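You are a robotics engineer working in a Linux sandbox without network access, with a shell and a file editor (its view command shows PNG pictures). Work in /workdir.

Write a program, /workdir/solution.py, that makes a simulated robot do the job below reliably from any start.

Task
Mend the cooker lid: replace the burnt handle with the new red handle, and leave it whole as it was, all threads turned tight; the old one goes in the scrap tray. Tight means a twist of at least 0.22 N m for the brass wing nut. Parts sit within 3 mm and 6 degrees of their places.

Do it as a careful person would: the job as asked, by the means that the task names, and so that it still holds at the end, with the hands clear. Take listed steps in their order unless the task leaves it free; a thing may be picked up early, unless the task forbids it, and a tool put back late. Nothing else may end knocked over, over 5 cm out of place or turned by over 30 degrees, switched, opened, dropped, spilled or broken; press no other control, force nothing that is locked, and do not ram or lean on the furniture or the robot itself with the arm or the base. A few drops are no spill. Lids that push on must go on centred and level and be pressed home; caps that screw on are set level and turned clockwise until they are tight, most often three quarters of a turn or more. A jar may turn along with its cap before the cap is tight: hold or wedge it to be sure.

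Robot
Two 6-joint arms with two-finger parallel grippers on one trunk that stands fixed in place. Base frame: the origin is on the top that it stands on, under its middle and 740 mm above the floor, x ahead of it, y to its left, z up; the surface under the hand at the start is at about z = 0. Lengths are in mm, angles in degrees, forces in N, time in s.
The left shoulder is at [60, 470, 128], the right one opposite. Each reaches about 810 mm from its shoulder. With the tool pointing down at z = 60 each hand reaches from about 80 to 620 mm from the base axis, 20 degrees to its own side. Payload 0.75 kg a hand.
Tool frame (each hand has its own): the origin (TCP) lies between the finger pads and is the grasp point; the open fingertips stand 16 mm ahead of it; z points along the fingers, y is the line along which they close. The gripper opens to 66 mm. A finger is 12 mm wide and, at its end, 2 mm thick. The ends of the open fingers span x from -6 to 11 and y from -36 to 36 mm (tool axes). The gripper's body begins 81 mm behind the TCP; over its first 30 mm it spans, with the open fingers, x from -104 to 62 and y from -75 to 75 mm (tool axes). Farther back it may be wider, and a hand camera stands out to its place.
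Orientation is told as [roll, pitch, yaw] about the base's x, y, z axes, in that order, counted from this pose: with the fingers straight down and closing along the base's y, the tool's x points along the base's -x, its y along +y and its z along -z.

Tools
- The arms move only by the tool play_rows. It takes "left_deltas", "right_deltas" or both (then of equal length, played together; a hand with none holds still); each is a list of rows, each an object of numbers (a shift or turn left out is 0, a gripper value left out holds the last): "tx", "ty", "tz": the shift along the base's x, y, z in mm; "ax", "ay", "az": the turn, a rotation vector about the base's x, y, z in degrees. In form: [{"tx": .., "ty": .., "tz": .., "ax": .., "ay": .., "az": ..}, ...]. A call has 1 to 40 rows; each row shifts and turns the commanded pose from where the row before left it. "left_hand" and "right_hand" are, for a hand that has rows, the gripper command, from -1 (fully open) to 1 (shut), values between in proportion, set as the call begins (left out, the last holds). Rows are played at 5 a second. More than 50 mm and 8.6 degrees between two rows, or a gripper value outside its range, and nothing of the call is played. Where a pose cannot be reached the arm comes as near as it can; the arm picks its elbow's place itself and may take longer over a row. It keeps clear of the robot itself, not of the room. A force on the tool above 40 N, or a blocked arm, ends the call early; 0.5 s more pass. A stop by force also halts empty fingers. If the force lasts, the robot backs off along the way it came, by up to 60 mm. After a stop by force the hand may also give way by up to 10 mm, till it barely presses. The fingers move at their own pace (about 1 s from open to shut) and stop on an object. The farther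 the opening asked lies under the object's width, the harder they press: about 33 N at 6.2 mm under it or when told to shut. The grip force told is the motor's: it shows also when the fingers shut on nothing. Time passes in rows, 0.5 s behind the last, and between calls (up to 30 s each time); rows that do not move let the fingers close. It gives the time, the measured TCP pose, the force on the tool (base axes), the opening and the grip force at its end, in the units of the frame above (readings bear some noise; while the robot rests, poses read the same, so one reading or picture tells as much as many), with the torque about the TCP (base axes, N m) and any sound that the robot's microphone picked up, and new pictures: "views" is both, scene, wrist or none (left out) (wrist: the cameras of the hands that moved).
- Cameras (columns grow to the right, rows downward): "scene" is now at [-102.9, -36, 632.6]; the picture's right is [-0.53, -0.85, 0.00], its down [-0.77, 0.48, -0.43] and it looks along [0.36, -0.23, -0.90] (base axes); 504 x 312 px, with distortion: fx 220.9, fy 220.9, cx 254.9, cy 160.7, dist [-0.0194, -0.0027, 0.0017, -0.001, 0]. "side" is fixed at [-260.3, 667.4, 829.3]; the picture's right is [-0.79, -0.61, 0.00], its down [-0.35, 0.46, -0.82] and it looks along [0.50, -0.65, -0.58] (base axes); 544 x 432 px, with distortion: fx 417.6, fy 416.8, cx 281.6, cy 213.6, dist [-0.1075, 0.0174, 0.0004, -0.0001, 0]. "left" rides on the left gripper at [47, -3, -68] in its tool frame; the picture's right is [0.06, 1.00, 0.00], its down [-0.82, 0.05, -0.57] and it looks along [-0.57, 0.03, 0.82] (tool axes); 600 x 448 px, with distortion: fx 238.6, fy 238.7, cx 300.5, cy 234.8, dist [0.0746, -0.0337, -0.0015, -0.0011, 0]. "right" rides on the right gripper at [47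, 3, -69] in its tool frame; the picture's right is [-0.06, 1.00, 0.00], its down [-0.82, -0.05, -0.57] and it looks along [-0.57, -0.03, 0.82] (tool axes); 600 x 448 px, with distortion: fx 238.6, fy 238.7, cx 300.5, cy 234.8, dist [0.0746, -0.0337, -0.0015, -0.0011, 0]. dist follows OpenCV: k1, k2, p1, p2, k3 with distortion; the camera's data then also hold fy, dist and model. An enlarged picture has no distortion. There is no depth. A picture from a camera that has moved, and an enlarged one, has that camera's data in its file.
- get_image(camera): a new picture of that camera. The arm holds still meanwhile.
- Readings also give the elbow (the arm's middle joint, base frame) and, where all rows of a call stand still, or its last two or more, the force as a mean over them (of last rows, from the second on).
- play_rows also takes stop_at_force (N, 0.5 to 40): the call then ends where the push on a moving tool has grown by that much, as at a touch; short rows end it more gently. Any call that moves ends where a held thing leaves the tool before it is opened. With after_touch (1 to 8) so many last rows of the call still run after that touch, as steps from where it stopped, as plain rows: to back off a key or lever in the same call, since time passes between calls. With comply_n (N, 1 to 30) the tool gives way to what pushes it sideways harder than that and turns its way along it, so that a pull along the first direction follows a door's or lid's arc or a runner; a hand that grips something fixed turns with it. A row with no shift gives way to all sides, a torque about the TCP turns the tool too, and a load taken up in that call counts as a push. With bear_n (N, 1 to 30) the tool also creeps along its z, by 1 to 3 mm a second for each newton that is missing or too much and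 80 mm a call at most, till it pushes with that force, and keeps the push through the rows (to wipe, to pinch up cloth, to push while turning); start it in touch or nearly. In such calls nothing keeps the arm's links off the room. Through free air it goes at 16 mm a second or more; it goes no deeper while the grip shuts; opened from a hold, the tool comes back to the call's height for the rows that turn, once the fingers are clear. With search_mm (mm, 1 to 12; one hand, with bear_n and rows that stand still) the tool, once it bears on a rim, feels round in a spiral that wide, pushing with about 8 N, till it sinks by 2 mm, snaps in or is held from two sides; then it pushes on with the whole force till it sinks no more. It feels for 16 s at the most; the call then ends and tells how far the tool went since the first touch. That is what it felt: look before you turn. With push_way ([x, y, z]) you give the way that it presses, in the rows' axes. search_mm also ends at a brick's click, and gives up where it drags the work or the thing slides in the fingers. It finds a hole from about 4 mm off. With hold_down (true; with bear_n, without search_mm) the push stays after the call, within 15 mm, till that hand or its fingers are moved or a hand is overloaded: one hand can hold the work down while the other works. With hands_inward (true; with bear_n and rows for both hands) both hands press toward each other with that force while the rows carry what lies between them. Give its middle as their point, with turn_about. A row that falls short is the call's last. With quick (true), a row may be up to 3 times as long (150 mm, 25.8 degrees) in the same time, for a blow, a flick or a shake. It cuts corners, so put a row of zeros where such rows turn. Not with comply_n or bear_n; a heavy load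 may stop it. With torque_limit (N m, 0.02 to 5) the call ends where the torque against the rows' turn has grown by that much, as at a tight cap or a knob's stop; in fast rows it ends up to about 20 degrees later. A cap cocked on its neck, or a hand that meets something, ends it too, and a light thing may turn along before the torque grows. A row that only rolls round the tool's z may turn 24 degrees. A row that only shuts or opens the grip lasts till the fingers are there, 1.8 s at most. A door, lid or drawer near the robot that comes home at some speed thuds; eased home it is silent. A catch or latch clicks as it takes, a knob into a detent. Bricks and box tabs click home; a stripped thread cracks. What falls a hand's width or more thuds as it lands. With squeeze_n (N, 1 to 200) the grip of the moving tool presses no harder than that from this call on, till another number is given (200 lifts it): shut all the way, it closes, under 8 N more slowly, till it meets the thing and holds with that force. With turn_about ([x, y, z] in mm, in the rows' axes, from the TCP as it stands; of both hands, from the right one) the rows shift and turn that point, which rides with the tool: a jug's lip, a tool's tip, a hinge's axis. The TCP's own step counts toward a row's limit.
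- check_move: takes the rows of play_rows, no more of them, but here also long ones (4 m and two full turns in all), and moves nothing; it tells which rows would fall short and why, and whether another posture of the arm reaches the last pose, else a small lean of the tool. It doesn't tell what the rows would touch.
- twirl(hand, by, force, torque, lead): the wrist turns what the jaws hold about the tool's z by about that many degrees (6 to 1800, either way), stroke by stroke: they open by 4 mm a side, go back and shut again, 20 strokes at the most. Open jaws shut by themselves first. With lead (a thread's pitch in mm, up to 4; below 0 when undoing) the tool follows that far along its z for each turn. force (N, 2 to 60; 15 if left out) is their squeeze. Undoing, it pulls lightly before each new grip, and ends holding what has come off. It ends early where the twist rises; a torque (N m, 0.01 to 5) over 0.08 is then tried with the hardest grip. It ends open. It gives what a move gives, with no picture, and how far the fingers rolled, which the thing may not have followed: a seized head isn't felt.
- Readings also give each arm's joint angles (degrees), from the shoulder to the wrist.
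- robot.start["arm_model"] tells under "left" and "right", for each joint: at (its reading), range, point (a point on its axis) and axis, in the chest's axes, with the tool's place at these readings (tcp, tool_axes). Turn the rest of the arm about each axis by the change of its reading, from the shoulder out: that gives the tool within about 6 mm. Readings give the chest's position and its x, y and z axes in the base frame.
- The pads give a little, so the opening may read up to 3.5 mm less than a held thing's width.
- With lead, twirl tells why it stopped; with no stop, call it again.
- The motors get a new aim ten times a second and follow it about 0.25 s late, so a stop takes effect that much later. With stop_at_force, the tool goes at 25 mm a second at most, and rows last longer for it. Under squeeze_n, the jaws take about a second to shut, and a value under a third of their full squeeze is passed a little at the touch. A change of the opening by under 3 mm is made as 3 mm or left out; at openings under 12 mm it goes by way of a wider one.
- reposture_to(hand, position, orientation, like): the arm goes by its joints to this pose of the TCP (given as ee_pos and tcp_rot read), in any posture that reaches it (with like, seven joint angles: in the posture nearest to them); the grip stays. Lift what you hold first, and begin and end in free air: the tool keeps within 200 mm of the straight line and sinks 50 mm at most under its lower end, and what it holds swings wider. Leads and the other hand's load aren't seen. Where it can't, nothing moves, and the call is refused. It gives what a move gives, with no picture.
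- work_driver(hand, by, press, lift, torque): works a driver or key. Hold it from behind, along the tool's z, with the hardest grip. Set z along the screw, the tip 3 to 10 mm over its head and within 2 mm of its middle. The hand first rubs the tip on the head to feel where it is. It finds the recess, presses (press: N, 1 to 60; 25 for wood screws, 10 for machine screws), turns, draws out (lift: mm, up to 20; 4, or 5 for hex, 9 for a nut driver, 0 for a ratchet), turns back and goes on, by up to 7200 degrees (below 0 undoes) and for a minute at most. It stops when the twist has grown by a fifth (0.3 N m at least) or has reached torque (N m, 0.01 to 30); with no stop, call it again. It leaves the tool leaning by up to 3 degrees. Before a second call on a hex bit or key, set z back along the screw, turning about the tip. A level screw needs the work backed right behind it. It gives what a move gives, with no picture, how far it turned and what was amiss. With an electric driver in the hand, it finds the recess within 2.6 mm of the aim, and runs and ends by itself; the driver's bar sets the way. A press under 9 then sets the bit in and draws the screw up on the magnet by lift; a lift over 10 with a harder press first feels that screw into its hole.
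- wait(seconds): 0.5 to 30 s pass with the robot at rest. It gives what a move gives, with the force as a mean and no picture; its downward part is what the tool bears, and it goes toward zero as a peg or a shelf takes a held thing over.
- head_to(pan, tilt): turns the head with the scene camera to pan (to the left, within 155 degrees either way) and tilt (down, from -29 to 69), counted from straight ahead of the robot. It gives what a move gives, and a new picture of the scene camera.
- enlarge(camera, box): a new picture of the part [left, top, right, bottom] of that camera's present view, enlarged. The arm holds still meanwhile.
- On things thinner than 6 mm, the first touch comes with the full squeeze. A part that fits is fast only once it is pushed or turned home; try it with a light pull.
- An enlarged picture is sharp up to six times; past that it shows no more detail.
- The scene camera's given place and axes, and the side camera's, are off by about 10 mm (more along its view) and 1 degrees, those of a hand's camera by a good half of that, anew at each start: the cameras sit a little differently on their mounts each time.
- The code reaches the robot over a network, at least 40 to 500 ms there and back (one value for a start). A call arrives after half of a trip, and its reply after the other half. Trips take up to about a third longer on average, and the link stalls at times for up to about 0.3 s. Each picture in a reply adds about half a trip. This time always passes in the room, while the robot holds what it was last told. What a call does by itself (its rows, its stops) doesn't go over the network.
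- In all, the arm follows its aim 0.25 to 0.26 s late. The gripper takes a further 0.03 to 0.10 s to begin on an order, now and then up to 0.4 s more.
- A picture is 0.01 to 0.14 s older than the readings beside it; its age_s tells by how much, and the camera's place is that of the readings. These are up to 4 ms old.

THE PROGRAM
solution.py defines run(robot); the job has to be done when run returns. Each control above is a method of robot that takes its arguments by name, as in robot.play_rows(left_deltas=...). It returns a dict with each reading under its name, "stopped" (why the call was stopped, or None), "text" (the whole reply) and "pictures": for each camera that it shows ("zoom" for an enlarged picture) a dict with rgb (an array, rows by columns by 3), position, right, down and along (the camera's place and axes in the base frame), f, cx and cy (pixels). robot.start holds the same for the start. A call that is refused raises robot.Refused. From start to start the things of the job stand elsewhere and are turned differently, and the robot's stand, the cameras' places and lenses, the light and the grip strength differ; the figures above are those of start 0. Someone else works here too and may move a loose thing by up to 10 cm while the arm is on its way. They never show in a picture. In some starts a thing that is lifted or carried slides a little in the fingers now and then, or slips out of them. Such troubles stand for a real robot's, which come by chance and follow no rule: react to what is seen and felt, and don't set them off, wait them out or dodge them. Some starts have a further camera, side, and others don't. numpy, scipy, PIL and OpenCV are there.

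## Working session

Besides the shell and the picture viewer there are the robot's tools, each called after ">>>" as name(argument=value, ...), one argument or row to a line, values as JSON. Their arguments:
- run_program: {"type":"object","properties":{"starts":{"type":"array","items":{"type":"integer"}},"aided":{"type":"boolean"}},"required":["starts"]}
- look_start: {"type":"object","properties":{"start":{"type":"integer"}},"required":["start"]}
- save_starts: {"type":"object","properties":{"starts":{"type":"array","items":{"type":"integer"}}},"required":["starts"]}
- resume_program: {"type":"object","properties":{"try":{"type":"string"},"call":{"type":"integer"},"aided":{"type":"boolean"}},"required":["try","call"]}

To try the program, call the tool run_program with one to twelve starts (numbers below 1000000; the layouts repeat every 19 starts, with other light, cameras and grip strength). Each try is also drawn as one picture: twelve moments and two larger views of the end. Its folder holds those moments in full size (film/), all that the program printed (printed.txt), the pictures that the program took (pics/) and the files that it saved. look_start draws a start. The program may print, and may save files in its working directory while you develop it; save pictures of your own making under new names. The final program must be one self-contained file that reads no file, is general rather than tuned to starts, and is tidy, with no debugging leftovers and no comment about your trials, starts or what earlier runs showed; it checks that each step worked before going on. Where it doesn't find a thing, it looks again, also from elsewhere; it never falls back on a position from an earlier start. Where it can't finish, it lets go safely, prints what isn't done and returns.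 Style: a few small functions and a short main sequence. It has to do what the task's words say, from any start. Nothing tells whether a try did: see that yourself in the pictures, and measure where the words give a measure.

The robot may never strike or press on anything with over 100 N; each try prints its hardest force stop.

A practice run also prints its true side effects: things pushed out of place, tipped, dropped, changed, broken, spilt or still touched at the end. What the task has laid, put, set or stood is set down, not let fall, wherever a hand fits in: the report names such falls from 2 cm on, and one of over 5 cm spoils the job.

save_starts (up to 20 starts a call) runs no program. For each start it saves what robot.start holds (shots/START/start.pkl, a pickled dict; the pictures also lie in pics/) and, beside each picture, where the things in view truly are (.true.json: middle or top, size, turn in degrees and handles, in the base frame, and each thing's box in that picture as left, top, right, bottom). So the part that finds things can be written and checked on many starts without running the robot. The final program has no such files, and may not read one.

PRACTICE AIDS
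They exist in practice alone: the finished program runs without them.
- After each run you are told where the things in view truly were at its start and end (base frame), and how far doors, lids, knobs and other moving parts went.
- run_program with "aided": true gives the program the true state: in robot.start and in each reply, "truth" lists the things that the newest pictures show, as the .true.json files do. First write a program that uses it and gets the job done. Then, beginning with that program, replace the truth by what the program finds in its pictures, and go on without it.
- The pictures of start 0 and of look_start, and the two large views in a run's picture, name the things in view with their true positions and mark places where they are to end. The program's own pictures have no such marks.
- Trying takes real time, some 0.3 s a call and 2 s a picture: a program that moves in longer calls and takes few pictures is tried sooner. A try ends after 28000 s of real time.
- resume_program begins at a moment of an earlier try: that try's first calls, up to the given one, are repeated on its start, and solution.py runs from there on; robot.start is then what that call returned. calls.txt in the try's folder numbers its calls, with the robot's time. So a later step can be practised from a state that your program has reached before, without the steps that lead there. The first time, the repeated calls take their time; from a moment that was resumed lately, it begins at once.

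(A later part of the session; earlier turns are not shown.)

```bash
cd /workdir; cat final_064.py | sed -n 1,700p
```

```text
"""Mend the cooker lid: wing nuts off, burnt handle into the scrap tray, red handle on, wing nuts tight.

Things are found by fitting the outlines of their shapes to pictures. The arms are soft and their readings
are off, so every look through a hand's camera also corrects where that hand is thought to be.
The steps and the main sequence are at the end of the file.
"""
from itertools import product

import cv2
import numpy as np
from scipy.ndimage import gaussian_filter1d, map_coordinates
from scipy.spatial import ConvexHull
from scipy.spatial.transform import Rotation

# ---------------------------------------------------------------- poses (4 x 4, mm and degrees)


def frame(shift=(0, 0, 0), turn=(0, 0, 0)):
    """The pose with this origin and this rotation vector."""
    pose = np.eye(4)
    pose[:3, :3] = cv2.Rodrigues(np.radians(np.asarray(turn, float)))[0]
    pose[:3, 3] = shift
    return pose


def place(x=0.0, y=0.0, z=0.0, yaw=0.0):
    return frame((x, y, z), (0, 0, yaw))


def inverse(pose):
    return np.linalg.inv(pose)


def apply(pose, points):
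    return np.asarray(points, float) @ pose[:3, :3].T + pose[:3, 3]


def gap(pose, goal):
    """The shift and the rotation vector that take a pose to a goal, in the outer axes."""
    turn = Rotation.from_matrix(goal[:3, :3] @ pose[:3, :3].T).as_rotvec(degrees=True)
    return np.r_[goal[:3, 3] - pose[:3, 3], turn]


def nudged(pose, step):
    """The pose after a step such as gap returns."""
    moved = frame(pose[:3, 3] + step[:3], step[3:])
    moved[:3, :3] = moved[:3, :3] @ pose[:3, :3]
    return moved


def raised(pose, height):
    return place(z=height) @ pose


def yaw_of(pose):
    return np.degrees(np.arctan2(pose[1, 0], pose[0, 0]))


def tilt_of(pose):
    return np.degrees(np.arccos(np.clip(pose[2, 2], -1, 1)))


def wrap(angle, period=360.0):
    return (angle + period / 2) % period - period / 2


def size(vector):
    return float(np.linalg.norm(vector))


# ---------------------------------------------------------------- fitting shapes to pictures


class Solid:
    """A convex body."""

    def __init__(self, corners):
        hull = ConvexHull(np.asarray(corners, float))
        self.corners, self.planes = hull.points, hull.equations
        pairs = [(a, b) for a, row in enumerate(hull.neighbors) for b in row if a < b]
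        self.faces = np.array(pairs)
        self.edges = hull.points[[np.intersect1d(*hull.simplices[[a, b]]) for a, b in pairs]]

    def rim(self, eye, spacing):
        """Points on the outline seen from the eye, with the outward direction at each."""
        facing = self.planes[:, :3] @ eye + self.planes[:, 3] > 0
        ends = self.edges[facing[self.faces[:, 0]] != facing[self.faces[:, 1]]]
        along = ends[:, 1] - ends[:, 0]
        counts = np.round(np.linalg.norm(along, axis=1) / spacing + 0.3).astype(int)
        which = np.repeat(np.arange(len(ends)), counts)
        share = (np.arange(len(which)) - np.r_[0, np.cumsum(counts)][which] + 0.5) / counts[which]
        points = ends[which, 0] + along[which] * share[:, None]
        out = np.cross(along[which], points - eye)
        out *= np.sign(np.sum(out * (points - self.corners.mean(0)), 1))[:, None]
        return points, out / np.linalg.norm(out, axis=1)[:, None]

    def distance(self, points):
        """About how far the nearest of the points is from the body; below 0 inside it."""
        return (np.atleast_2d(points) @ self.planes[:, :3].T + self.planes[:, 3]).max(1).min()

    def covers(self, eye, points, depth=np.inf, margin=0.0):
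        """Which sight lines to the points meet the body, within depth times their length."""
        rate = (points - eye) @ self.planes[:, :3].T
        at = (margin - self.planes[:, :3] @ eye - self.planes[:, 3]) / np.where(rate == 0, 1e-9, rate)
        enter = np.where(rate < 0, at, 0).max(1)
        return (enter < np.where(rate >= 0, at, np.inf).min(1)) & (enter < depth)


class Feature:
    """Bodies whose common outline, above a floor, shows as a step of at least `contrast` in a mix of log colours.

    `tint` is the mix in which they stand out from afar.
    """

    def __init__(self, solids, mix, contrast, spacing, floor=-np.inf, tint=None):
        self.solids, self.contrast, self.spacing, self.floor = solids, contrast, spacing, floor
        self.mix, self.tint = np.array(mix), np.array(tint or mix)
        corners = np.vstack([solid.corners for solid in solids])
        self.middle, self.half = (corners.max(0) + corners.min(0)) / 2, np.ptp(corners, axis=0) / 2

    def rim(self, eye):
        found = []
        for solid in self.solids:
            points, out = solid.rim(eye, self.spacing)
            free = points[:, 2] > self.floor
            for other in self.solids:
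                if other is not solid:
                    free &= ~other.covers(eye, points, margin=0.3 * self.spacing)
            found.append(np.c_[points, out][free])
        return np.hsplit(np.vstack(found), 2)


class Picture:
    """A camera's picture with its lens; points are given in the camera's own axes."""

    def __init__(self, data):
        self.rgb = data["rgb"].astype(np.float32)
        self.focal = np.array([data["f"], data.get("fy", data["f"])])
        self.centre = np.array([data["cx"], data["cy"]])
        self.dist = data.get("dist", np.zeros(5))
        self.size = np.array(self.rgb.shape[1::-1])
        self.pose = frame(data["position"])
        axes = np.column_stack([data["right"], data["down"], data["along"]])
        self.pose[:3, :3] = Rotation.from_matrix(axes).as_matrix()

    def pixels(self, points):
        """Where the points show; those far outside the field land outside the picture."""
        k1, k2, p1, p2, k3 = self.dist
        x, y = (points[:, :2] / np.maximum(points[:, 2:], 1.0)).T
        r2 = np.minimum(x * x + y * y, 2.6)
        gain = 1 + r2 * (k1 + r2 * (k2 + r2 * k3))
        bent = np.c_[x * gain + 2 * p1 * x * y + p2 * (r2 + 2 * x * x),
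                     y * gain + 2 * p2 * x * y + p1 * (r2 + 2 * y * y)]
        return bent * self.focal + self.centre

    def shows(self, pixels, border=3):
        return np.all((pixels > border) & (pixels < self.size - 1 - border), axis=-1)

    def box(self, point, span):
        """The part of the picture that shows a span in mm round a point."""
        half = np.clip(span / 2 * self.focal[0] / max(point[2], 1.0) / self.size[0], 0.085, 0.49) * self.size
        middle = np.clip(self.pixels(point[None])[0], half, self.size - half)
        return np.r_[middle - half, middle + half].round().astype(int).tolist()

    def edges(self, pixels, normals, feature, reach):
        """The offset to the feature's best edge along each normal, and whether there is one."""
        steps = np.arange(-reach - 5, reach + 5.1, 0.5)
        across = normals[:, None, ::-1] * [1, -1] * np.array([-1.0, 0, 1])[:, None]
        probes = ((pixels[:, None] + across)[:, None] + normals[:, None, None] * steps[:, None, None]).T[::-1]
        colours = np.stack([map_coordinates(plane, probes, order=1, mode="nearest").mean(0).T
                            for plane in self.rgb.transpose(2, 0, 1)], axis=2)
        drop = -8 * gaussian_filter1d(np.log(colours + 10) @ feature.mix, 2.2, axis=1, order=1)
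        peaks = (drop > feature.contrast) & (drop >= np.roll(drop, 1, 1)) & (drop >= np.roll(drop, -1, 1))
        merit = peaks * (abs(steps) <= reach) * np.minimum(drop, 3 * feature.contrast) * (1 - 0.5 * abs(steps) / reach)
        best = np.clip(merit.argmax(1), 7, len(steps) - 8)
        near = colours[np.arange(len(best))[:, None], best[:, None] + np.arange(-6, 7)]
        change = np.maximum(np.einsum("nsc,nc->ns", np.diff(near, axis=1), near[:, -2] - near[:, 1]), 1e-6) ** 2
        return steps[best] + change @ np.arange(-2.75, 3, 0.5) / change.sum(1), merit.max(1) > 0


def match(picture, feature, pose, hiding, reach):
    """Outline points of a feature at this pose, their edge pixels and normals, and which were found.

    The pose and those of the hiding bodies are in the camera's axes; reach is in mm.
    """
    points, out = feature.rim(inverse(pose)[:3, 3])
    seen = apply(pose, points)
    pixels = picture.pixels(seen)
    free = picture.shows(pixels) & (seen[:, 2] > 20)
    for solid, at in hiding:
        back = inverse(at)
        free &= ~solid.covers(back[:3, 3], apply(back, seen), depth=0.995, margin=0.7)
    points, out, seen, pixels = points[free], out[free], seen[free], pixels[free]
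    if not len(points):
        return points, pixels, pixels, np.zeros(0, bool)
    along = picture.pixels(seen + 1e-4 * np.cross(out @ pose[:3, :3].T, seen)) - pixels
    normals = along[:, ::-1] * [1, -1] / np.linalg.norm(along, axis=1)[:, None]
    normals *= np.sign(np.sum((picture.pixels(apply(pose, points + 0.1 * out)) - pixels) * normals, 1))[:, None]
    reach = np.clip(reach * picture.focal[0] / np.median(seen[:, 2]), 2.5, 45)
    offset, good = picture.edges(pixels, normals, feature, reach)
    return points, pixels + normals * offset[:, None], normals, good


def fit(guess, spread, views, reaches):
    """Adjust numbers with a prior covariance until the views' outlines lie on the pictures' edges.

    views(numbers) lists (picture, feature, pose, hiding). Returns the numbers, their covariance
    and, for each view, how many outline points lie on an edge and how many are in sight.
    """
    numbers, prior = np.array(guess, float), np.linalg.inv(spread)
    for reach in reaches:
        matches = [match(*view, reach) for view in views(numbers)]

        def misfit(trial):
            return np.concatenate([
                np.sum((picture.pixels(apply(pose, points)) - pixels) * normals, 1)
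                for (picture, _, pose, _), (points, pixels, normals, _) in zip(views(trial), matches)])

        good = np.concatenate([found[3] for found in matches])
        error = misfit(numbers)
        slopes = np.column_stack([(misfit(numbers + 0.01 * unit) - error) / 0.01 for unit in np.eye(len(numbers))])
        step = np.zeros(len(numbers))
        for _ in range(12):
            left = error + slopes @ step
            scale = max(0.6, 1.5 * np.median(abs(left[good]))) if good.any() else 1.0
            weights = good / (scale ** 2 + left ** 2) / 4
            known = slopes.T @ (slopes * weights[:, None]) + prior
            step = -np.linalg.solve(known, slopes.T @ (weights * error) + prior @ (numbers - guess))
        numbers += step
    hits = np.split(good & (abs(error + slopes @ step) < 1.5), np.cumsum([len(found[3]) for found in matches])[:-1])
    return numbers, np.linalg.inv(known), np.array([(hit.sum(), len(hit)) for hit in hits])


def share(hits):
    """The part of the outline points in sight that lie on an edge."""
    return np.sum(hits[..., 0]) / max(np.sum(hits[..., 1]), 5)


def merit_of(hits):
    """How well a thing fits, from the hits of its features; it is poor if one of them is hardly found."""
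    return min(share(hits), *(0.3 + share(row) for row in hits))


# ---------------------------------------------------------------- the parts
# The lid's frame stands on the table under the inner stud, with x toward the outer stud.
# A handle's frame is at the foot of its end hole, a nut's at the foot of its bore (x along the wings).


def prism(half_outline, low, high):
    return Solid([(x, side * y, z) for x, y in half_outline for side in (-1, 1) for z in (low, high)])


def cylinder(x, y, radius, low, high, sides=16):
    angles = np.arange(sides) * 2 * np.pi / sides
    return Solid([(x + radius * np.cos(a), y + radius * np.sin(a), z) for a in angles for z in (low, high)])


def wing(side):
    outline = [(5.5, 2), (12.8, 4.9), (17.7, 12.4), (16.85, 19.55), (11, 19.55), (5.5, 8.5)]
    return Solid([(side * x, y, z) for x, z in outline for y in (-1.8, 1.8)])


def finger(side, whole):
    corners = [(x, y, 16) for x in (-1.6, 8.4) for y in (0, 1.5)]
    if whole:
        corners += [(x, y, -44) for x in (-23.2, 20.2) for y in (5.9, 28.6)]
        corners += [(x, y, -65) for x in (-31, 20) for y in (8, 60)]
    else:
        corners += [(x, y, -14) for x in (-12.4, 14.3) for y in (2.95, 15.1)]
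    return Solid([(x, side * y, z) for x, y, z in corners])


RED, BRASS, BLUE, GREY, DARK = (1, -1, 0), (0, 1, -1), (0, -1, 1), (-1, 0, 1), (-0.3, -0.5, -0.2)
STUDS, SEAT_Z, STUD_TOP, BOARD_TOP, TRAY_FLOOR = (0.0, 60.0), 50.0, 74.0, 14.1, 4.0
NUT_SEAT_Z, NUT_FREE_Z = 66.0, 72.2

BOARD = Feature([prism([(-174.1, 117.1), (84.2, 117.1)], -0.7, BOARD_TOP)], RED, 0.15, 10)
BUTTON = Feature([cylinder(-80, -50.1, 7.9, 39.7, 41.1)], RED, 0.3, 3)
SCREWS = [Feature([cylinder(x, y, 3.8, BOARD_TOP, 16.4, 12)], GREY, 0.2, 2) for x in (-163.8, 74) for y in (-107, 107)]
STUD = Feature([Solid(np.vstack([cylinder(0, 0, 3, 66, 73).corners, cylinder(0, 0, 2, 66, STUD_TOP).corners]))],
               (-1, 1, 0), 0.25, 0.7, floor=69)
NUT = Feature([cylinder(0, 0, 6.85, 0, 8.7, 24), wing(-1), wing(1)], BRASS, 0.25, 1.5, tint=(0.5, 0.5, -1))
BAR = [prism([(-17.9, 14.9), (77, 14.9)], 0, 16), prism([(76, 12.2), (150, 15.7), (171.5, 12.7)], 0.5, 14)]
NEW_BAR, OLD_BAR = Feature(BAR, RED, 0.3, 4), Feature(BAR, (0, 0, -1), 0.25, 4)
HOLES = Feature([cylinder(x, 0, 3.85, 15.99, 16, 12) for x in STUDS], (-1, 0, 0), 0.3, 1.5)
TRAY = Feature([prism([(-120, 45), (-115, 50), (115, 50), (120, 45)], 0, 30)], BLUE, 0.2, 8)
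FINGERS = {side: finger(side, True) for side in (-1, 1)}
FINGER_ENDS = {side: Feature([finger(side, False)], DARK, 0.25, 1) for side in (-1, 1)}
DOME = Solid(np.vstack([cylinder(-45, 0, radius, BOARD_TOP, top, 32).corners
                        for radius, top in ((106, 22), (100, 27.3), (84, 34.4), (65, 38.4), (20, 44))]))
CLAMPS = [Solid(apply(place(-45, yaw=yaw), prism([(98, 9), (128, 9)], BOARD_TOP, 34).corners))
          for yaw in (60, -60, 180)]
VALVE = cylinder(-85, 9, 13, 40, 68)

# How far a thing may be from where it is expected: along x, y, z in mm, then about them in degrees.
FLAT, FREE = (8, 8, 0.01, 0.01, 0.01, 6), (5, 5, 4, 4, 4, 6)
FIXED, ON_STUD = (0.01,) * 6, (0.01, 0.01, 1, 0.01, 0.01, 20)


class Part:
    """A thing of the job: its outlines, the spot and span for a close look, and where it was last seen.

    A search tries it in all its `lies`; where it is expected, its `turns` are tried.
    On level ground it rests in one of its `stances`. `slack` is how far it may slide in the fingers.
    What a search finds is not `sure` before a close look; until then, searches begin at the `last` sure place.
    """

    lies, turns, stances = [place(yaw=yaw) for yaw in (0, 90, 180, 270)], (0,), [place()]

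    def __init__(self, name, features, focus, span, bodies=()):
        self.name, self.features, self.focus, self.span = name, features, focus, span
        self.bodies = features[0].solids + list(bodies)
        self.pose, self.held, self.leeway = None, None, FLAT
        self.lost, self.sure, self.last = True, True, None

    def middle(self, pose=None):
< truncated lines 317-417 >
...lf.axes /= np.linalg.norm(self.axes, axis=1)[:, None]
        self.zero = np.array(model["at"])[self.JOINTS]
        self.tool = frame(chest + model["tcp"])
        self.tool[:3, :3] = Rotation.from_matrix(np.transpose(model["tool_axes"])).as_matrix()
        self.clockwise = -np.sign(self.axes[5, 2])
        self.load, self.landmarks = None, []
        self.note(robot.start)
        self.view = Picture(robot.start["pictures"][side])
        self.eye = self.mount = inverse(self.forward(self.angles)[0]) @ self.view.pose
        self.errors, self.spread = np.zeros(9), np.diag([2.0] * 6 + [10.0] * 3) ** 2
        self.aim, self.way = self.angles.copy(), 0

    def forward(self, angles, held=TCP):
        """The pose at these joint angles, and how it changes with each of them."""
        pose, lines = np.eye(4), []
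        for point, axis, angle in zip(self.points, self.axes, angles - self.zero):
            lines.append((apply(pose, point), pose[:3, :3] @ axis))
            turn = frame(turn=axis * angle)
            turn[:3, 3] = point - turn[:3, :3] @ point
            pose = pose @ turn
        pose = pose @ self.tool @ held
        points, axes = np.swapaxes(lines, 0, 1)
        return pose, np.c_[np.radians(np.cross(axes, pose[:3, 3] - points)), axes].T

    def solve(self, goal, angles, held=TCP, free=1.0, weights=np.ones(6)):
        """The joint angles, near these, at which the free joints come nearest to a pose."""
        for _ in range(40):
            pose, slopes = self.forward(angles, held)
            slopes = slopes * free * weights[:, None]
            step = np.linalg.solve(slopes.T @ slopes + 0.01 * np.eye(6), slopes.T @ (gap(pose, goal) * weights))
            angles = angles + step * min(1, 20 / max(abs(step).max(), 1e-9))
            if abs(step).max() < 0.002:
                break
        return angles

    def note(self, reply, may_stop=False):
        """Take in the readings of a reply; a lost load or an unlooked-for stop is trouble."""
        self.stopped, side = reply.get("stopped"), self.side
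        read = frame(reply[f"{side}_ee_pos"])
        read[:3, :3] = Rotation.from_euler("xyz", reply[f"{side}_tcp_rot"], degrees=True).as_matrix()
        self.angles = self.solve(read @ DOWN, np.array(reply[f"{side}_joint angles"])[self.JOINTS])
        self.width, self.roll = reply[f"{side}_gripper_width"], self.angles[5] * self.clockwise
        self.push, self.twist = reply[f"{side}_wrist_force"][2], reply[f"{side}_torque"][2]
        if self.stopped:
            self.aim, self.way = self.angles + self.lead(self.angles, 0), 0
        if self.load and self.width < EMPTY:
            part, self.load = self.load, None
            part.pose, part.lost = self.pose(part.held), True
            raise Trouble(f"the {part.name} has slipped out of the fingers")
        if self.stopped and not may_stop:
            raise Trouble(f"the {side} arm was stopped ({self.stopped})")

    def pose(self, held=TCP, errors=None):
        errors = self.errors if errors is None else errors
        return frame(errors[6:]) @ self.forward(self.angles + errors[:6], held)[0]

    def angles_for(self, goal, held=TCP):
        """The joint angles for a goal, with the elbow up and the last joint within half a turn."""
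        goal = frame(-self.errors[6:]) @ goal
        angles = np.array([self.bearing((goal @ inverse(held))[:3, 3]) * self.axes[0, 2], 0, 90, 0, 90, 0])
        angles[5] = -self.clockwise * gap(self.forward(angles, held)[0], goal)[5]
        angles = self.solve(goal, angles, held) - self.errors[:6]
        angles[5] = wrap(angles[5])
        return angles

    def roll_for(self, goal, held=TCP):
        """The last joint's angle at a goal, clockwise from above."""
        return self.angles_for(goal, held)[5] * self.clockwise

    def bearing(self, point):
        return np.degrees(np.arctan2(*(point - self.points[0])[1::-1]))

    def reach(self, pose):
        return size((pose[:3, 3] - self.points[0])[:2])

    def lead(self, angles, way):
        """How far the aims must lie from the joints to move each this way (-1 or 1) or to hold it (0)."""
        far = (self.reach(self.forward(angles)[0]) - 450) / 100
        sag = np.array([0, -1.25 - 0.32 * far, -0.55, 0, 0.15, 0])
        return sag + way * np.array([0.13, 1.08 + 0.2 * far, 0.3, 0.04, 0.12, 0.2])

    def play(self, aims, **options):
        """Send rows that take the commanded pose through these joint aims."""
        poses = [self.forward(aim)[0] for aim in [self.aim] + list(aims)]
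        rows = []
        for step in map(gap, poses, poses[1:]):
            roll = size(step[:5]) < 0.01
            count = int(max(size(step[:3]) / 48, size(step[3:]) / (23.5 if roll else 8.4))) + 1
            rows += [dict(zip(("tx", "ty", "tz", "ax", "ay", "az"), (step / count).tolist()))] * count
        self.aim = aims[-1]
        for first in range(0, len(rows), 40):
            reply = self.robot.play_rows(**{f"{self.side}_deltas": rows[first:first + 40]}, **options)
            self.note(reply, may_stop="torque_limit" in options)
            if self.stopped:
                break

    def anchor(self, aim=None):
        """Go to a joint aim outright, or stay: this sets the commanded pose, which drifts with rows and stops."""
        aim = self.angles + self.lead(self.angles, 0) if aim is None else aim
        pose = self.forward(aim)[0] @ DOWN
        turn = Rotation.from_matrix(pose[:3, :3]).as_euler("xyz", degrees=True)
        reply = self.robot.reposture_to(hand=self.side, position=pose[:3, 3].tolist(), orientation=turn.tolist(),
                                        like=np.insert(aim, 2, 0).tolist())
        self.aim, self.way = aim, 0
        self.note(reply)

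    def drive(self, angles, pace=30.0, rest=1, **options):
        """Take the joints straight to these angles, at about `pace` mm a row, making up for the last shortfall."""
        step = angles - self.angles
        shortfall = np.clip(self.aim - self.angles - self.lead(self.angles, self.way), -0.4, 0.4)
        self.way = np.sign(step) * (abs(step) > 0.03)
        count = int(size(abs(self.forward(angles)[1][:3] * step).sum(1)) / 1.4 / pace + abs(step[5]) / 8.2) + 1
        path = list(np.linspace(self.angles, angles, count + 1)[1:]) + [angles] * rest
        self.play([point + self.lead(point, self.way) + shortfall for point in path], **options)
        self.spread[:6, :6] += np.diag(0.015 * np.minimum(abs(step), 30)) ** 2

    def move(self, goal, held=TCP, **options):
        angles = self.angles_for(goal, held)
        miss = gap(frame(self.errors[6:]) @ self.forward(angles + self.errors[:6], held)[0], goal)
        if size(miss) > 15:
            raise Trouble(f"a place is beyond the {self.side} arm's reach")
        self.drive(angles, **options)

    def ease(self, goal, held, rise):
        """A step of a few mm by the wrist and, if it is to rise or sink, the shoulder; the tool leans a little."""
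        angles = self.solve(frame(-self.errors[6:]) @ goal, self.angles + self.errors[:6], held,
                            np.array([0, rise, 0, 1, 1, 1]), np.array([1, 1, rise, 0.1, 0.1, 3]))
        self.drive(angles - self.errors[:6])

    def arc(self, depth):
        """The joint step that takes the hand down a few mm, or up, by the shoulder alone."""
        return np.eye(6)[1] * -depth / self.forward(self.angles)[1][2, 1]

    def above(self, goal, height):
        """The pose from which the shoulder alone lowers the hand onto a goal."""
        return nudged(goal, self.forward(self.angles)[1] @ self.arc(-height) * [1, 1, 1, 0, 0, 0])

    def sink(self, depth):
        """Go down along the shoulder's arc; returns how far the hand went."""
        before = self.pose()[2, 3]
        self.drive(self.angles + self.arc(depth), pace=2)
        return before - self.pose()[2, 3]

    def touch_down(self, most):
        """Sink until something bears the hand, or by this much."""
        for _ in range(int(most)):
            went = self.sink(2)
            most -= went
            if most < 1 or (went < 1.2 and self.push > 4):
                break

    def settle(self, goal, held=TCP, sideways=0.6, upright=1.2):
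        for _ in range(8):
            miss = gap(self.pose(held), goal)
            if self.push > 12:
                raise Trouble(f"something is in the way of the {self.side} hand")
            if size(miss[:2]) > 5 or abs(miss[2]) > 12 or size(miss[3:5]) > 2:
                self.move(goal, held)
            elif size(miss[:2]) > sideways or abs(miss[2]) > upright or abs(miss[5]) > max(sideways, 0.7):
                self.ease(goal, held, abs(miss[2]) > upright)
            else:
                break
        if size(miss[:2]) > sideways + 4 or abs(miss[2]) > upright + 6:
            raise Trouble(f"the {self.side} hand does not get to its place")

    def spin(self, angle, pace=23.0, **options):
        """Turn the last joint alone, clockwise from above."""
        step = np.array([0, 0, 0, 0, 0, angle * self.clockwise])
        self.play(np.linspace(self.aim, self.aim + step, int(abs(angle) / pace) + 2)[1:], **options)

    def grip(self, width):
        """Open to a width, or shut on 0; the joints are relieved meanwhile."""
        self.drive(self.angles, rest=1 if width else 4, **{f"{self.side}_hand": 1 - width / 33})

    def rise(self):
        """Go straight up to the height for travel."""
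        if self.pose()[2, 3] < TRAVEL_Z - 10:
            self.drive(self.solve(raised(self.forward(self.angles)[0], TRAVEL_Z - self.pose()[2, 3]), self.angles))
        self.anchor()

    def hover(self, goal, held=TCP):
        """Go up and across, to stand over a goal."""
        self.rise()
        self.move(raised(goal, max(0.0, TRAVEL_Z - (goal @ inverse(held))[2, 3])), held)

    def travel(self, goal, held=TCP):
        self.hover(goal, held)
        self.move(goal, held, pace=18)

    def park(self):
        """Go out of the way, to the arm's own side."""
        self.rise()
        spot = frame((300, np.sign(self.points[0, 1]) * 520, 230)) @ DOWN
        self.anchor(self.solve(spot, np.array([0.0, 0, 90, 0, 90, 0])))

    def shoot(self, point=None, span=60.0):
        """A picture from the hand's camera, placed truly: its whole view, or a span in mm round a point."""
        if point is None:
            self.note(self.robot.wait(seconds=0.5))
            picture = self.view = Picture(self.robot.get_image(camera=self.side)["pictures"][self.side])
        else:
            box = self.view.box(apply(inverse(self.pose(self.eye)), point), span)
            picture = Picture(self.robot.enlarge(camera=self.side, box=box)["pictures"]["zoom"])
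        picture.pose = self.pose(self.eye)
        return picture

    def fingers(self):
        return [(FINGERS[side], inverse(self.eye) @ place(y=side * self.width / 2)) for side in (-1, 1)]

    def calibrate(self):
        """Find the camera's place on the hand from the fingers' outlines at two openings."""
        shots = []
        for width in (24, 66):
            self.grip(width)
            self.note(self.robot.wait(seconds=0.6))
            shots.append((self.shoot(apply(self.pose(), (3, 0, 4)), 100), self.width))

        def views(step):
            back = inverse(nudged(self.mount, step))
            return [(picture, FINGER_ENDS[side], back @ place(y=side * width / 2), ())
                    for picture, width in shots for side in (-1, 1)]

        spread = np.diag([8.0] * 3 + [0.6] * 3) ** 2
        fits = [fit([0, 0, back, 0, 0, 0], spread, views, (8, 8, 5, 3, 1.5, 0.8, 0.5)) for back in (0, -12, 12)]
        step, _, hits = max(fits, key=lambda result: result[2][:, 0].sum())
        if share(hits) < 0.45:
            raise Trouble(f"the {self.side} hand's camera does not make out its fingers")
        self.eye = nudged(self.mount, step)

    def look(self, pictures, things, loose=(), reaches=CLOSE, shift=(0, 0)):
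        """Fit the arm's errors, and the numbers of a loose thing with the given spreads, to pictures.

        things(numbers) lists (feature, pose in the room). Returns all numbers, their covariance
        and the hits for each of those features, then for each landmark.
        """
        hiding = self.fingers()
        if self.load:
            hiding += [(solid, inverse(self.eye) @ self.load.held) for solid in self.load.features[0].solids]

        def views(numbers):
            back = inverse(self.pose(self.eye, numbers[:9]))
            return [(picture, feature, back @ pose, hiding)
                    for feature, pose in things(numbers[9:]) + self.landmarks for picture in pictures]

        spread = np.diag(np.r_[[0.15] * 6, [0.7] * 3, loose]) ** 2
        spread[:9, :9] += self.spread
        guess = np.r_[self.errors + np.r_[np.zeros(6), shift, 0], np.zeros(len(loose))]
        numbers, spread, hits = fit(guess, spread, views, reaches)
        return numbers, spread, hits.reshape(-1, len(pictures), 2).sum(1)

    def believe(self, numbers, spread):
        self.errors, self.spread = numbers[:9], spread[:9, :9]


# ---------------------------------------------------------------- finding things

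HEAD_VIEWS = ((-10, 60), (-35, 55), (15, 55), (-10, 45))


def guesses(picture, feature, base, near, radius):
    """Poses at height `base` whose footprint is filled with the feature's colour, best first."""
    middle, half = feature.middle, feature.half
    cell = np.clip(half[1] / 5, 1.5, 4.0)
    ticks = np.arange(-radius - half[0] - 30, radius + half[0] + 30, cell)
    xs, ys = np.meshgrid(near[0] + ticks, near[1] + ticks)
    seen = apply(inverse(picture.pose), np.c_[xs.ravel(), ys.ravel(), np.full(xs.size, base + middle[2])])
    pixels = picture.pixels(seen).astype(np.float32).reshape(*xs.shape, 2)
    shown = picture.shows(pixels) & (seen[:, 2] > 20).reshape(xs.shape)
    if not shown.any():
        return []
    colour = cv2.remap((np.log(picture.rgb + 10) @ feature.tint).astype(np.float32), pixels, None, cv2.INTER_LINEAR)
    filled = np.where(shown, np.clip(((colour - np.median(colour[shown])) / feature.contrast - 1) / 3, 0, 1), 0.4)
    offsets = np.arange(-int((size(half) + 20) / cell), int((size(half) + 20) / cell) + 1) * cell
    offsets = np.stack(np.meshgrid(offsets, offsets), -1)
    yaws, scores = np.arange(0, 180, 5), []
    for yaw in yaws:
        outside = (abs(offsets @ place(yaw=yaw)[:2, :2]) - half[:2]).max(-1)
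        inner, outer = (outside > -20) & (outside <= 0), (outside > 3) & (outside < 18)
        scores.append(cv2.filter2D(filled, -1, inner / inner.sum() - outer / outer.sum()))
    best, found = np.max(scores, 0) * shown * (np.hypot(xs - near[0], ys - near[1]) < radius), []
    while len(found) < 4 and best.max() > 0.19:
        at = np.unravel_index(best.argmax(), best.shape)
        found.append(place(xs[at], ys[at], base, yaws[np.argmax([score[at] for score in scores])]) @ place(-middle[0]))
        best[np.hypot(xs - xs[at], ys - ys[at]) < 1.5 * half[0]] = 0
```

```bash
cd /workdir; sed -n 312,420p final_064.py
```

```text
        self.bodies = features[0].solids + list(bodies)
        self.pose, self.held, self.leeway = None, None, FLAT
        self.lost, self.sure, self.last = True, True, None

    def middle(self, pose=None):
        return apply(self.pose if pose is None else pose, self.features[0].middle)

    def lowest(self, pose):
        return min(apply(pose, body.corners)[:, 2].min() for body in self.bodies)

    def put(self, pose, leeway):
        self.pose, self.leeway, self.lost = pose, leeway, False


class Handle(Part):
    """A handle; it is looked for lying flat and at these other rolls."""

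    slack = (3, 0.5, 2, 2, 8, 2)

    def __init__(self, name, features, focus, span, *rolls):
        super().__init__(name, features, focus, span)
        self.stances = [frame(turn=(roll, 0, 0)) for roll in (0, *rolls)]
        self.lies = [place(shift, yaw=yaw) @ frame(turn=(0, pitch, 0)) @ stance for stance, shift, pitch, yaw
                     in product(self.stances, (0, 22, -22), (0, 8, -8, 25, -25), (0, 180))]

    def footing(self):
        """The frame in the handle's own axes that stands on the ground, whether it lies flat or on its side."""
        return frame((0, -14.9, 8), (-90, 0, 0)) if tilt_of(self.pose) > 50 else place()


class Nut(Part):
    """A wing nut with its stud; `height` is how high the turns counted have taken it, or None off the stud."""

    lies = [place(yaw=yaw) @ frame(turn=(roll, 0, 0)) for roll in (0, 5, 113, -113) for yaw in range(0, 180, 30)]
    stances = [frame(turn=(roll, 0, 0)) for roll in (0, 113, -113)]
    slack, turns = (1.5, 0.3, 1.5, 1, 4, 6), (0, 22, -22, 45, -45, 68, -68, 90)

    def __init__(self, name):
        super().__init__(name, [NUT], NUT.middle, 55)
        self.stud = self.height = None

    def thread(self, height, yaw):
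        self.height = height
        self.put(self.stud @ place(z=height, yaw=yaw), ON_STUD)


class Scene:
    """The things of the job."""

    def __init__(self):
        self.lid = Part("lid", [BOARD, BUTTON], BOARD.middle, 400, [DOME, VALVE, *CLAMPS])
        self.tray = Part("scrap tray", [TRAY], TRAY.middle, 300)
        self.old = Handle("burnt handle", [OLD_BAR], (50, 0, 8), 180, 90)
        self.new = Handle("red handle", [NEW_BAR, HOLES], (30, 0, 16), 110)
        self.nuts = [Nut("inner wing nut"), Nut("outer wing nut")]

    def others(self, part):
        return [other for other in (self.lid, self.tray, self.old, self.new, *self.nuts) if other is not part]

    def clearance(self, part, points):
        """How far these points are from everything but the part."""
        return min(body.distance(apply(inverse(other.pose), points))
                   for other in self.others(part) for body in other.bodies)

    def finger_room(self, part, grip, opening):
        """How far the open fingers, 3 mm above a grip on a part, are from other things."""
        edges = np.vstack(np.linspace(*np.split(FINGERS[1].corners[:8], 2), 13)) + (0, opening / 2, 0)
        return self.clearance(part, apply(raised(part.pose @ grip, 3), np.vstack([edges, edges * (1, -1, 1)])))

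    def rest(self, part, pose):
        """Note where a part was seen; one that about rests on the board or the table does so exactly."""
        middle = apply(inverse(self.lid.pose), part.middle(pose)) * (1, 1, 0)
        floor = BOARD_TOP * (BOARD.solids[0].distance(middle) < 0)
        part.put(pose, FREE)
        for stance in part.stances:
            level = pose @ inverse(stance)
            resting = place(*pose[:3, 3], yaw_of(level)) @ stance
            if tilt_of(level) < 9 and abs(part.lowest(resting) - floor) < 12:
                part.put(raised(resting, floor - part.lowest(resting)), FLAT)


# ---------------------------------------------------------------- the arms

DOWN, TCP = frame(turn=(0, 180, 0)), np.eye(4)
TRAVEL_Z, EMPTY = 135.0, 1.0
CLOSE, NEAR, FAR = (4, 3, 2, 1, 0.7), (9, 7, 4, 2, 1, 0.7), (18, 14, 10, 7, 4, 2, 1)


class Trouble(Exception):
    """A step that could not be done."""


class Arm:
    """One arm. It makes up for its joints' friction and learns from its camera where its hand truly is.

    Goals are true poses, of the tool or of the frame `held` that rides with it.
    """

    JOINTS = [0, 1, 3, 4, 5, 6]

    def __init__(self, robot, side, scene):
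        self.robot, self.side, self.scene = robot, side, scene
        model, chest = robot.start["arm_model"][side], np.array(robot.start["chest position"])
        self.points = np.array(model["point"])[self.JOINTS] + chest
        self.axes = np.array(model["axis"])[self.JOINTS]
        self.axes /= np.linalg.norm(self.axes, axis=1)[:, None]
        self.zero = np.array(model["at"])[self.JOINTS]
        self.tool = frame(chest + model["tcp"])
        self.tool[:3, :3] = Rotation.from_matrix(np.transpose(model["tool_axes"])).as_matrix()
```

```bash
cd /workdir; cat src/e_find*; 
```

```text
# ---------------------------------------------------------------- finding things

HEAD_VIEWS = ((-10, 60), (-35, 55), (15, 55), (-10, 45))


def guesses(picture, feature, base, near, radius):
    """Poses at height `base` whose footprint is filled with the feature's colour, best first."""
    middle, half = feature.middle, feature.half
    cell = np.clip(half[1] / 5, 1.5, 4.0)
    ticks = np.arange(-radius - half[0] - 30, radius + half[0] + 30, cell)
    xs, ys = np.meshgrid(near[0] + ticks, near[1] + ticks)
    seen = apply(inverse(picture.pose), np.c_[xs.ravel(), ys.ravel(), np.full(xs.size, base + middle[2])])
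    pixels = picture.pixels(seen).astype(np.float32).reshape(*xs.shape, 2)
    shown = picture.shows(pixels) & (seen[:, 2] > 20).reshape(xs.shape)
    if not shown.any():
        return []
    colour = cv2.remap((np.log(picture.rgb + 10) @ feature.tint).astype(np.float32), pixels, None, cv2.INTER_LINEAR)
    filled = np.where(shown, np.clip(((colour - np.median(colour[shown])) / feature.contrast - 1) / 3, 0, 1), 0.4)
    offsets = np.arange(-int((size(half) + 20) / cell), int((size(half) + 20) / cell) + 1) * cell
    offsets = np.stack(np.meshgrid(offsets, offsets), -1)
    yaws, scores = np.arange(0, 180, 5), []
    for yaw in yaws:
        outside = (abs(offsets @ place(yaw=yaw)[:2, :2]) - half[:2]).max(-1)
        inner, outer = (outside > -20) & (outside <= 0), (outside > 3) & (outside < 18)
        scores.append(cv2.filter2D(filled, -1, inner / inner.sum() - outer / outer.sum()))
    best, found = np.max(scores, 0) * shown * (np.hypot(xs - near[0], ys - near[1]) < radius), []
    while len(found) < 4 and best.max() > 0.19:
        at = np.unravel_index(best.argmax(), best.shape)
        found.append(place(xs[at], ys[at], base, yaws[np.argmax([score[at] for score in scores])]) @ place(-middle[0]))
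        best[np.hypot(xs - xs[at], ys - ys[at]) < 1.5 * half[0]] = 0
    return found


def confirm(picture, part, guess, hiding=(), trusted=lambda pose: True):
    """How much of a part's whole outline is found near a guess, and its pose; lying flat is held to be likelier."""
    back, pivot = inverse(picture.pose), frame(part.features[0].middle)
    ray = np.r_[gap(picture.pose, guess @ pivot)[:3], 0, 0, 0]
    reaches = np.array([12, 12, 8, 6, 4, 2, 1]) * np.clip(part.features[0].half[0] / 50, 0.5, 1.0)

    def attempt(lie):
        def pose(step):
            return nudged(guess @ pivot @ lie, step) @ inverse(pivot)

        def views(step):
            return [(picture, feature, back @ pose(step), hiding) for feature in part.features]

        tilt = 12.0 if tilt_of(lie) > 1 else 1.5
        spread = np.diag([8.0, 8.0, 5.0, tilt, tilt, 10.0]) ** 2 + np.outer(ray, ray) / 64
        step, _, hits = fit(np.zeros(6), spread, views, reaches)
        whole = [max(len(feature.rim(inverse(at)[:3, 3])[0]), 1) for _, feature, at, _ in views(step)]
        return trusted(pose(step)) * (np.mean(hits[:, 0] / whole) - tilt / 150), pose(step)

    return max(map(attempt, part.lies), key=lambda result: result[0])


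def survey(robot, part):
    """Find a part on the table with the head's camera, turning the head if need be."""
    for pan, tilt in HEAD_VIEWS:
        view = Picture(robot.head_to(pan=pan, tilt=tilt)["pictures"]["scene"])
        for guess in guesses(view, part.features[0], 0.0, (250, -80), 400):
            box = view.box(apply(inverse(view.pose), part.middle(guess)), max(360, 1.3 * part.span))
            merit, pose = confirm(Picture(robot.enlarge(camera="scene", box=box)["pictures"]["zoom"]), part, guess)
            debug("survey", part.name, merit, pose[:3, 3], yaw_of(pose), tilt_of(pose))  #D
            if merit > 0.65:
                ray = pose[:3, 3] - view.pose[:3, 3]
                part.pose = place(*(pose[:3, 3] - ray * pose[2, 3] / ray[2]), yaw_of(pose))
                return
    raise Trouble(f"the {part.name} is not to be seen")


def overlook(arm, point, height, short):
    """Hold the hand over a point, short of it by so much or more, and pointing at it."""
    short = max(short, arm.reach(frame(point)) - 450)
    lean = -np.degrees(np.arctan2(short, height))
    arm.travel(place(*point, arm.bearing(point)) @ frame((-short, 0, height), (0, lean, 0)) @ DOWN)
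    arm.grip(66)


def refresh(arm, pictures, reaches=CLOSE, shift=(0, 0), good=0.55):
    """Correct where the hand is from the landmarks in these pictures; returns whether enough of them are found."""
    numbers, spread, hits = arm.look(pictures, lambda _: [], reaches=reaches, shift=shift)
    debug("lock on" if good > 0.6 else "bearings:", "hand moved", gap(arm.pose(), arm.pose(errors=numbers[:9])), reaches[0], shift, hits.tolist())  #D
    if share(hits) > good:
        arm.believe(numbers, spread)
    return share(hits) > good


def lock_on(arm):
    """Point a hand at the lid and teach it where the lid is."""
    lid, shifts = arm.scene.lid, sorted(product((0, -22, 22, -44, 44), repeat=2), key=size)
    arm.landmarks = [(feature, lid.pose) for feature in lid.features + SCREWS]
    for height, short in ((200, 0), (160, 40), (240, 80)):
        overlook(arm, apply(lid.pose, BOARD.middle), height, short)
        pictures = [arm.shoot()]
        if any(refresh(arm, pictures, FAR, shift, 0.65) for shift in shifts):
            return
    raise Trouble(f"the {arm.side} hand's camera does not find the lid")


def bearings(arm, *spots):
    """Make sure of where the hand is over the lid, with a close look at these spots."""
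    pictures = [arm.shoot()] + [arm.shoot(spot, 40) for spot in spots]
    if not any(refresh(arm, pictures, reaches) for reaches in (CLOSE, NEAR, FAR)):
        raise Trouble(f"the {arm.side} hand's camera has lost the lid")


def best_of(attempt, choices, good=0.6):
    """The first result with a good merit (its first item), or else the best."""
    results = []
    for choice in choices:
        results.append(attempt(choice))
        if results[-1][0] > good:
            break
    return max(results, key=lambda result: result[0], default=(0, None))


def plausible(arm, part, pose):
    """Whether to trust a fit: not seen end on, about at rest, outside the lid, no twin and within reach."""
    middle = part.middle(pose)
    ray = middle - arm.pose(arm.eye)[:3, 3]
    twins = [other.middle() for other in arm.scene.others(part) if other.features == part.features]
    return all((abs(ray @ pose[:3, 0]) < 0.9 * size(ray),
                -15 < part.lowest(pose) < 85,
                any(tilt_of(pose @ inverse(stance)) < 48 for stance in part.stances),
                DOME.distance(apply(inverse(arm.scene.lid.pose), middle)) > -8,
                all(size(middle - twin) > 25 for twin in twins),
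                arm.reach(frame(middle)) < 720))


def locate(arm, part):
    """Find a loose part with the hand's camera, from several places round where it was last sure to be."""
    if part.sure:
        part.last, part.sure = part.middle() * (1, 1, 0), False
    around, feature = place(*part.last, arm.bearing(part.last)), part.features[0]

    def weigh(guess):
        picture = arm.shoot(part.middle(guess), 3.6 * feature.half[0])
        merit, pose = confirm(picture, part, guess, arm.fingers(), lambda pose: plausible(arm, part, pose))  #D
        debug("locate", part.name, merit, plausible(arm, part, pose), part.middle(pose), yaw_of(pose), tilt_of(pose))  #D
        return merit, pose  #D
        return confirm(picture, part, guess, arm.fingers(), lambda pose: plausible(arm, part, pose))

    def attempt(offset):
        overlook(arm, apply(around, (*offset, 0)), 200, 0)
        view = arm.shoot()
        debug("view", offset)  #D
        found = [guess for base in (0.0, 45.0) for guess in guesses(view, feature, base, part.last, 260)]
        return best_of(weigh, found, 0.7)

    merit, pose = best_of(attempt, ((-20, 0), (-120, 0), (-40, -120), (-40, 120), (60, 0)), 0.7)
    if merit < 0.55:
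        raise Trouble(f"the {arm.side} hand's camera does not find the {part.name}")
    arm.scene.rest(part, pose)


def sight(arm, part, reaches=CLOSE):
    """Measure a part where it should be, and the hand's own place with it."""
    pictures = [arm.shoot(), arm.shoot(apply(part.pose, part.focus), part.span)]

    def attempt(yaw):
        guess = nudged(part.pose, np.r_[0, 0, 0, 0, 0, yaw])
        numbers, spread, hits = arm.look(
            pictures, lambda step: [(feature, nudged(guess, step)) for feature in part.features], part.leeway, reaches)
        debug("sight", part.name, yaw, "hand moved", gap(arm.pose(), arm.pose(errors=numbers[:9]))[:3], "thing", numbers[9:], hits.tolist())  #D
        return merit_of(hits[:len(part.features)]), nudged(guess, numbers[9:]), (numbers, spread)

    merit, pose, errors = best_of(attempt, part.turns)
    if merit < 0.42:
        part.lost = True
        raise Trouble(f"the {part.name} is not where it should be")
    part.pose, part.sure = pose, True
    arm.believe(*errors)


def in_hand(arm):
    """Measure how the hand holds its load."""
    part = arm.load
    pictures = [arm.shoot(), arm.shoot(apply(arm.pose(part.held), part.focus), part.span)]

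    def attempt(yaw):
        def held(step):
            return nudged(TCP, step) @ part.held @ place(yaw=yaw)

        def views(step):
            return [(picture, feature, inverse(arm.eye) @ held(step), arm.fingers())
                    for feature in part.features for picture in pictures]

        step, _, hits = fit(np.zeros(6), np.diag(part.slack) ** 2, views, NEAR)
        debug("in hand", part.name, yaw, arm.width, step, hits.tolist())  #D
        return merit_of(hits.reshape(-1, len(pictures), 2)), held(step)

    merit, held = best_of(attempt, part.turns[:3])
    if merit < 0.42:
        raise Trouble(f"the {part.name} is not in the hand as it should be")
    part.held = held
```

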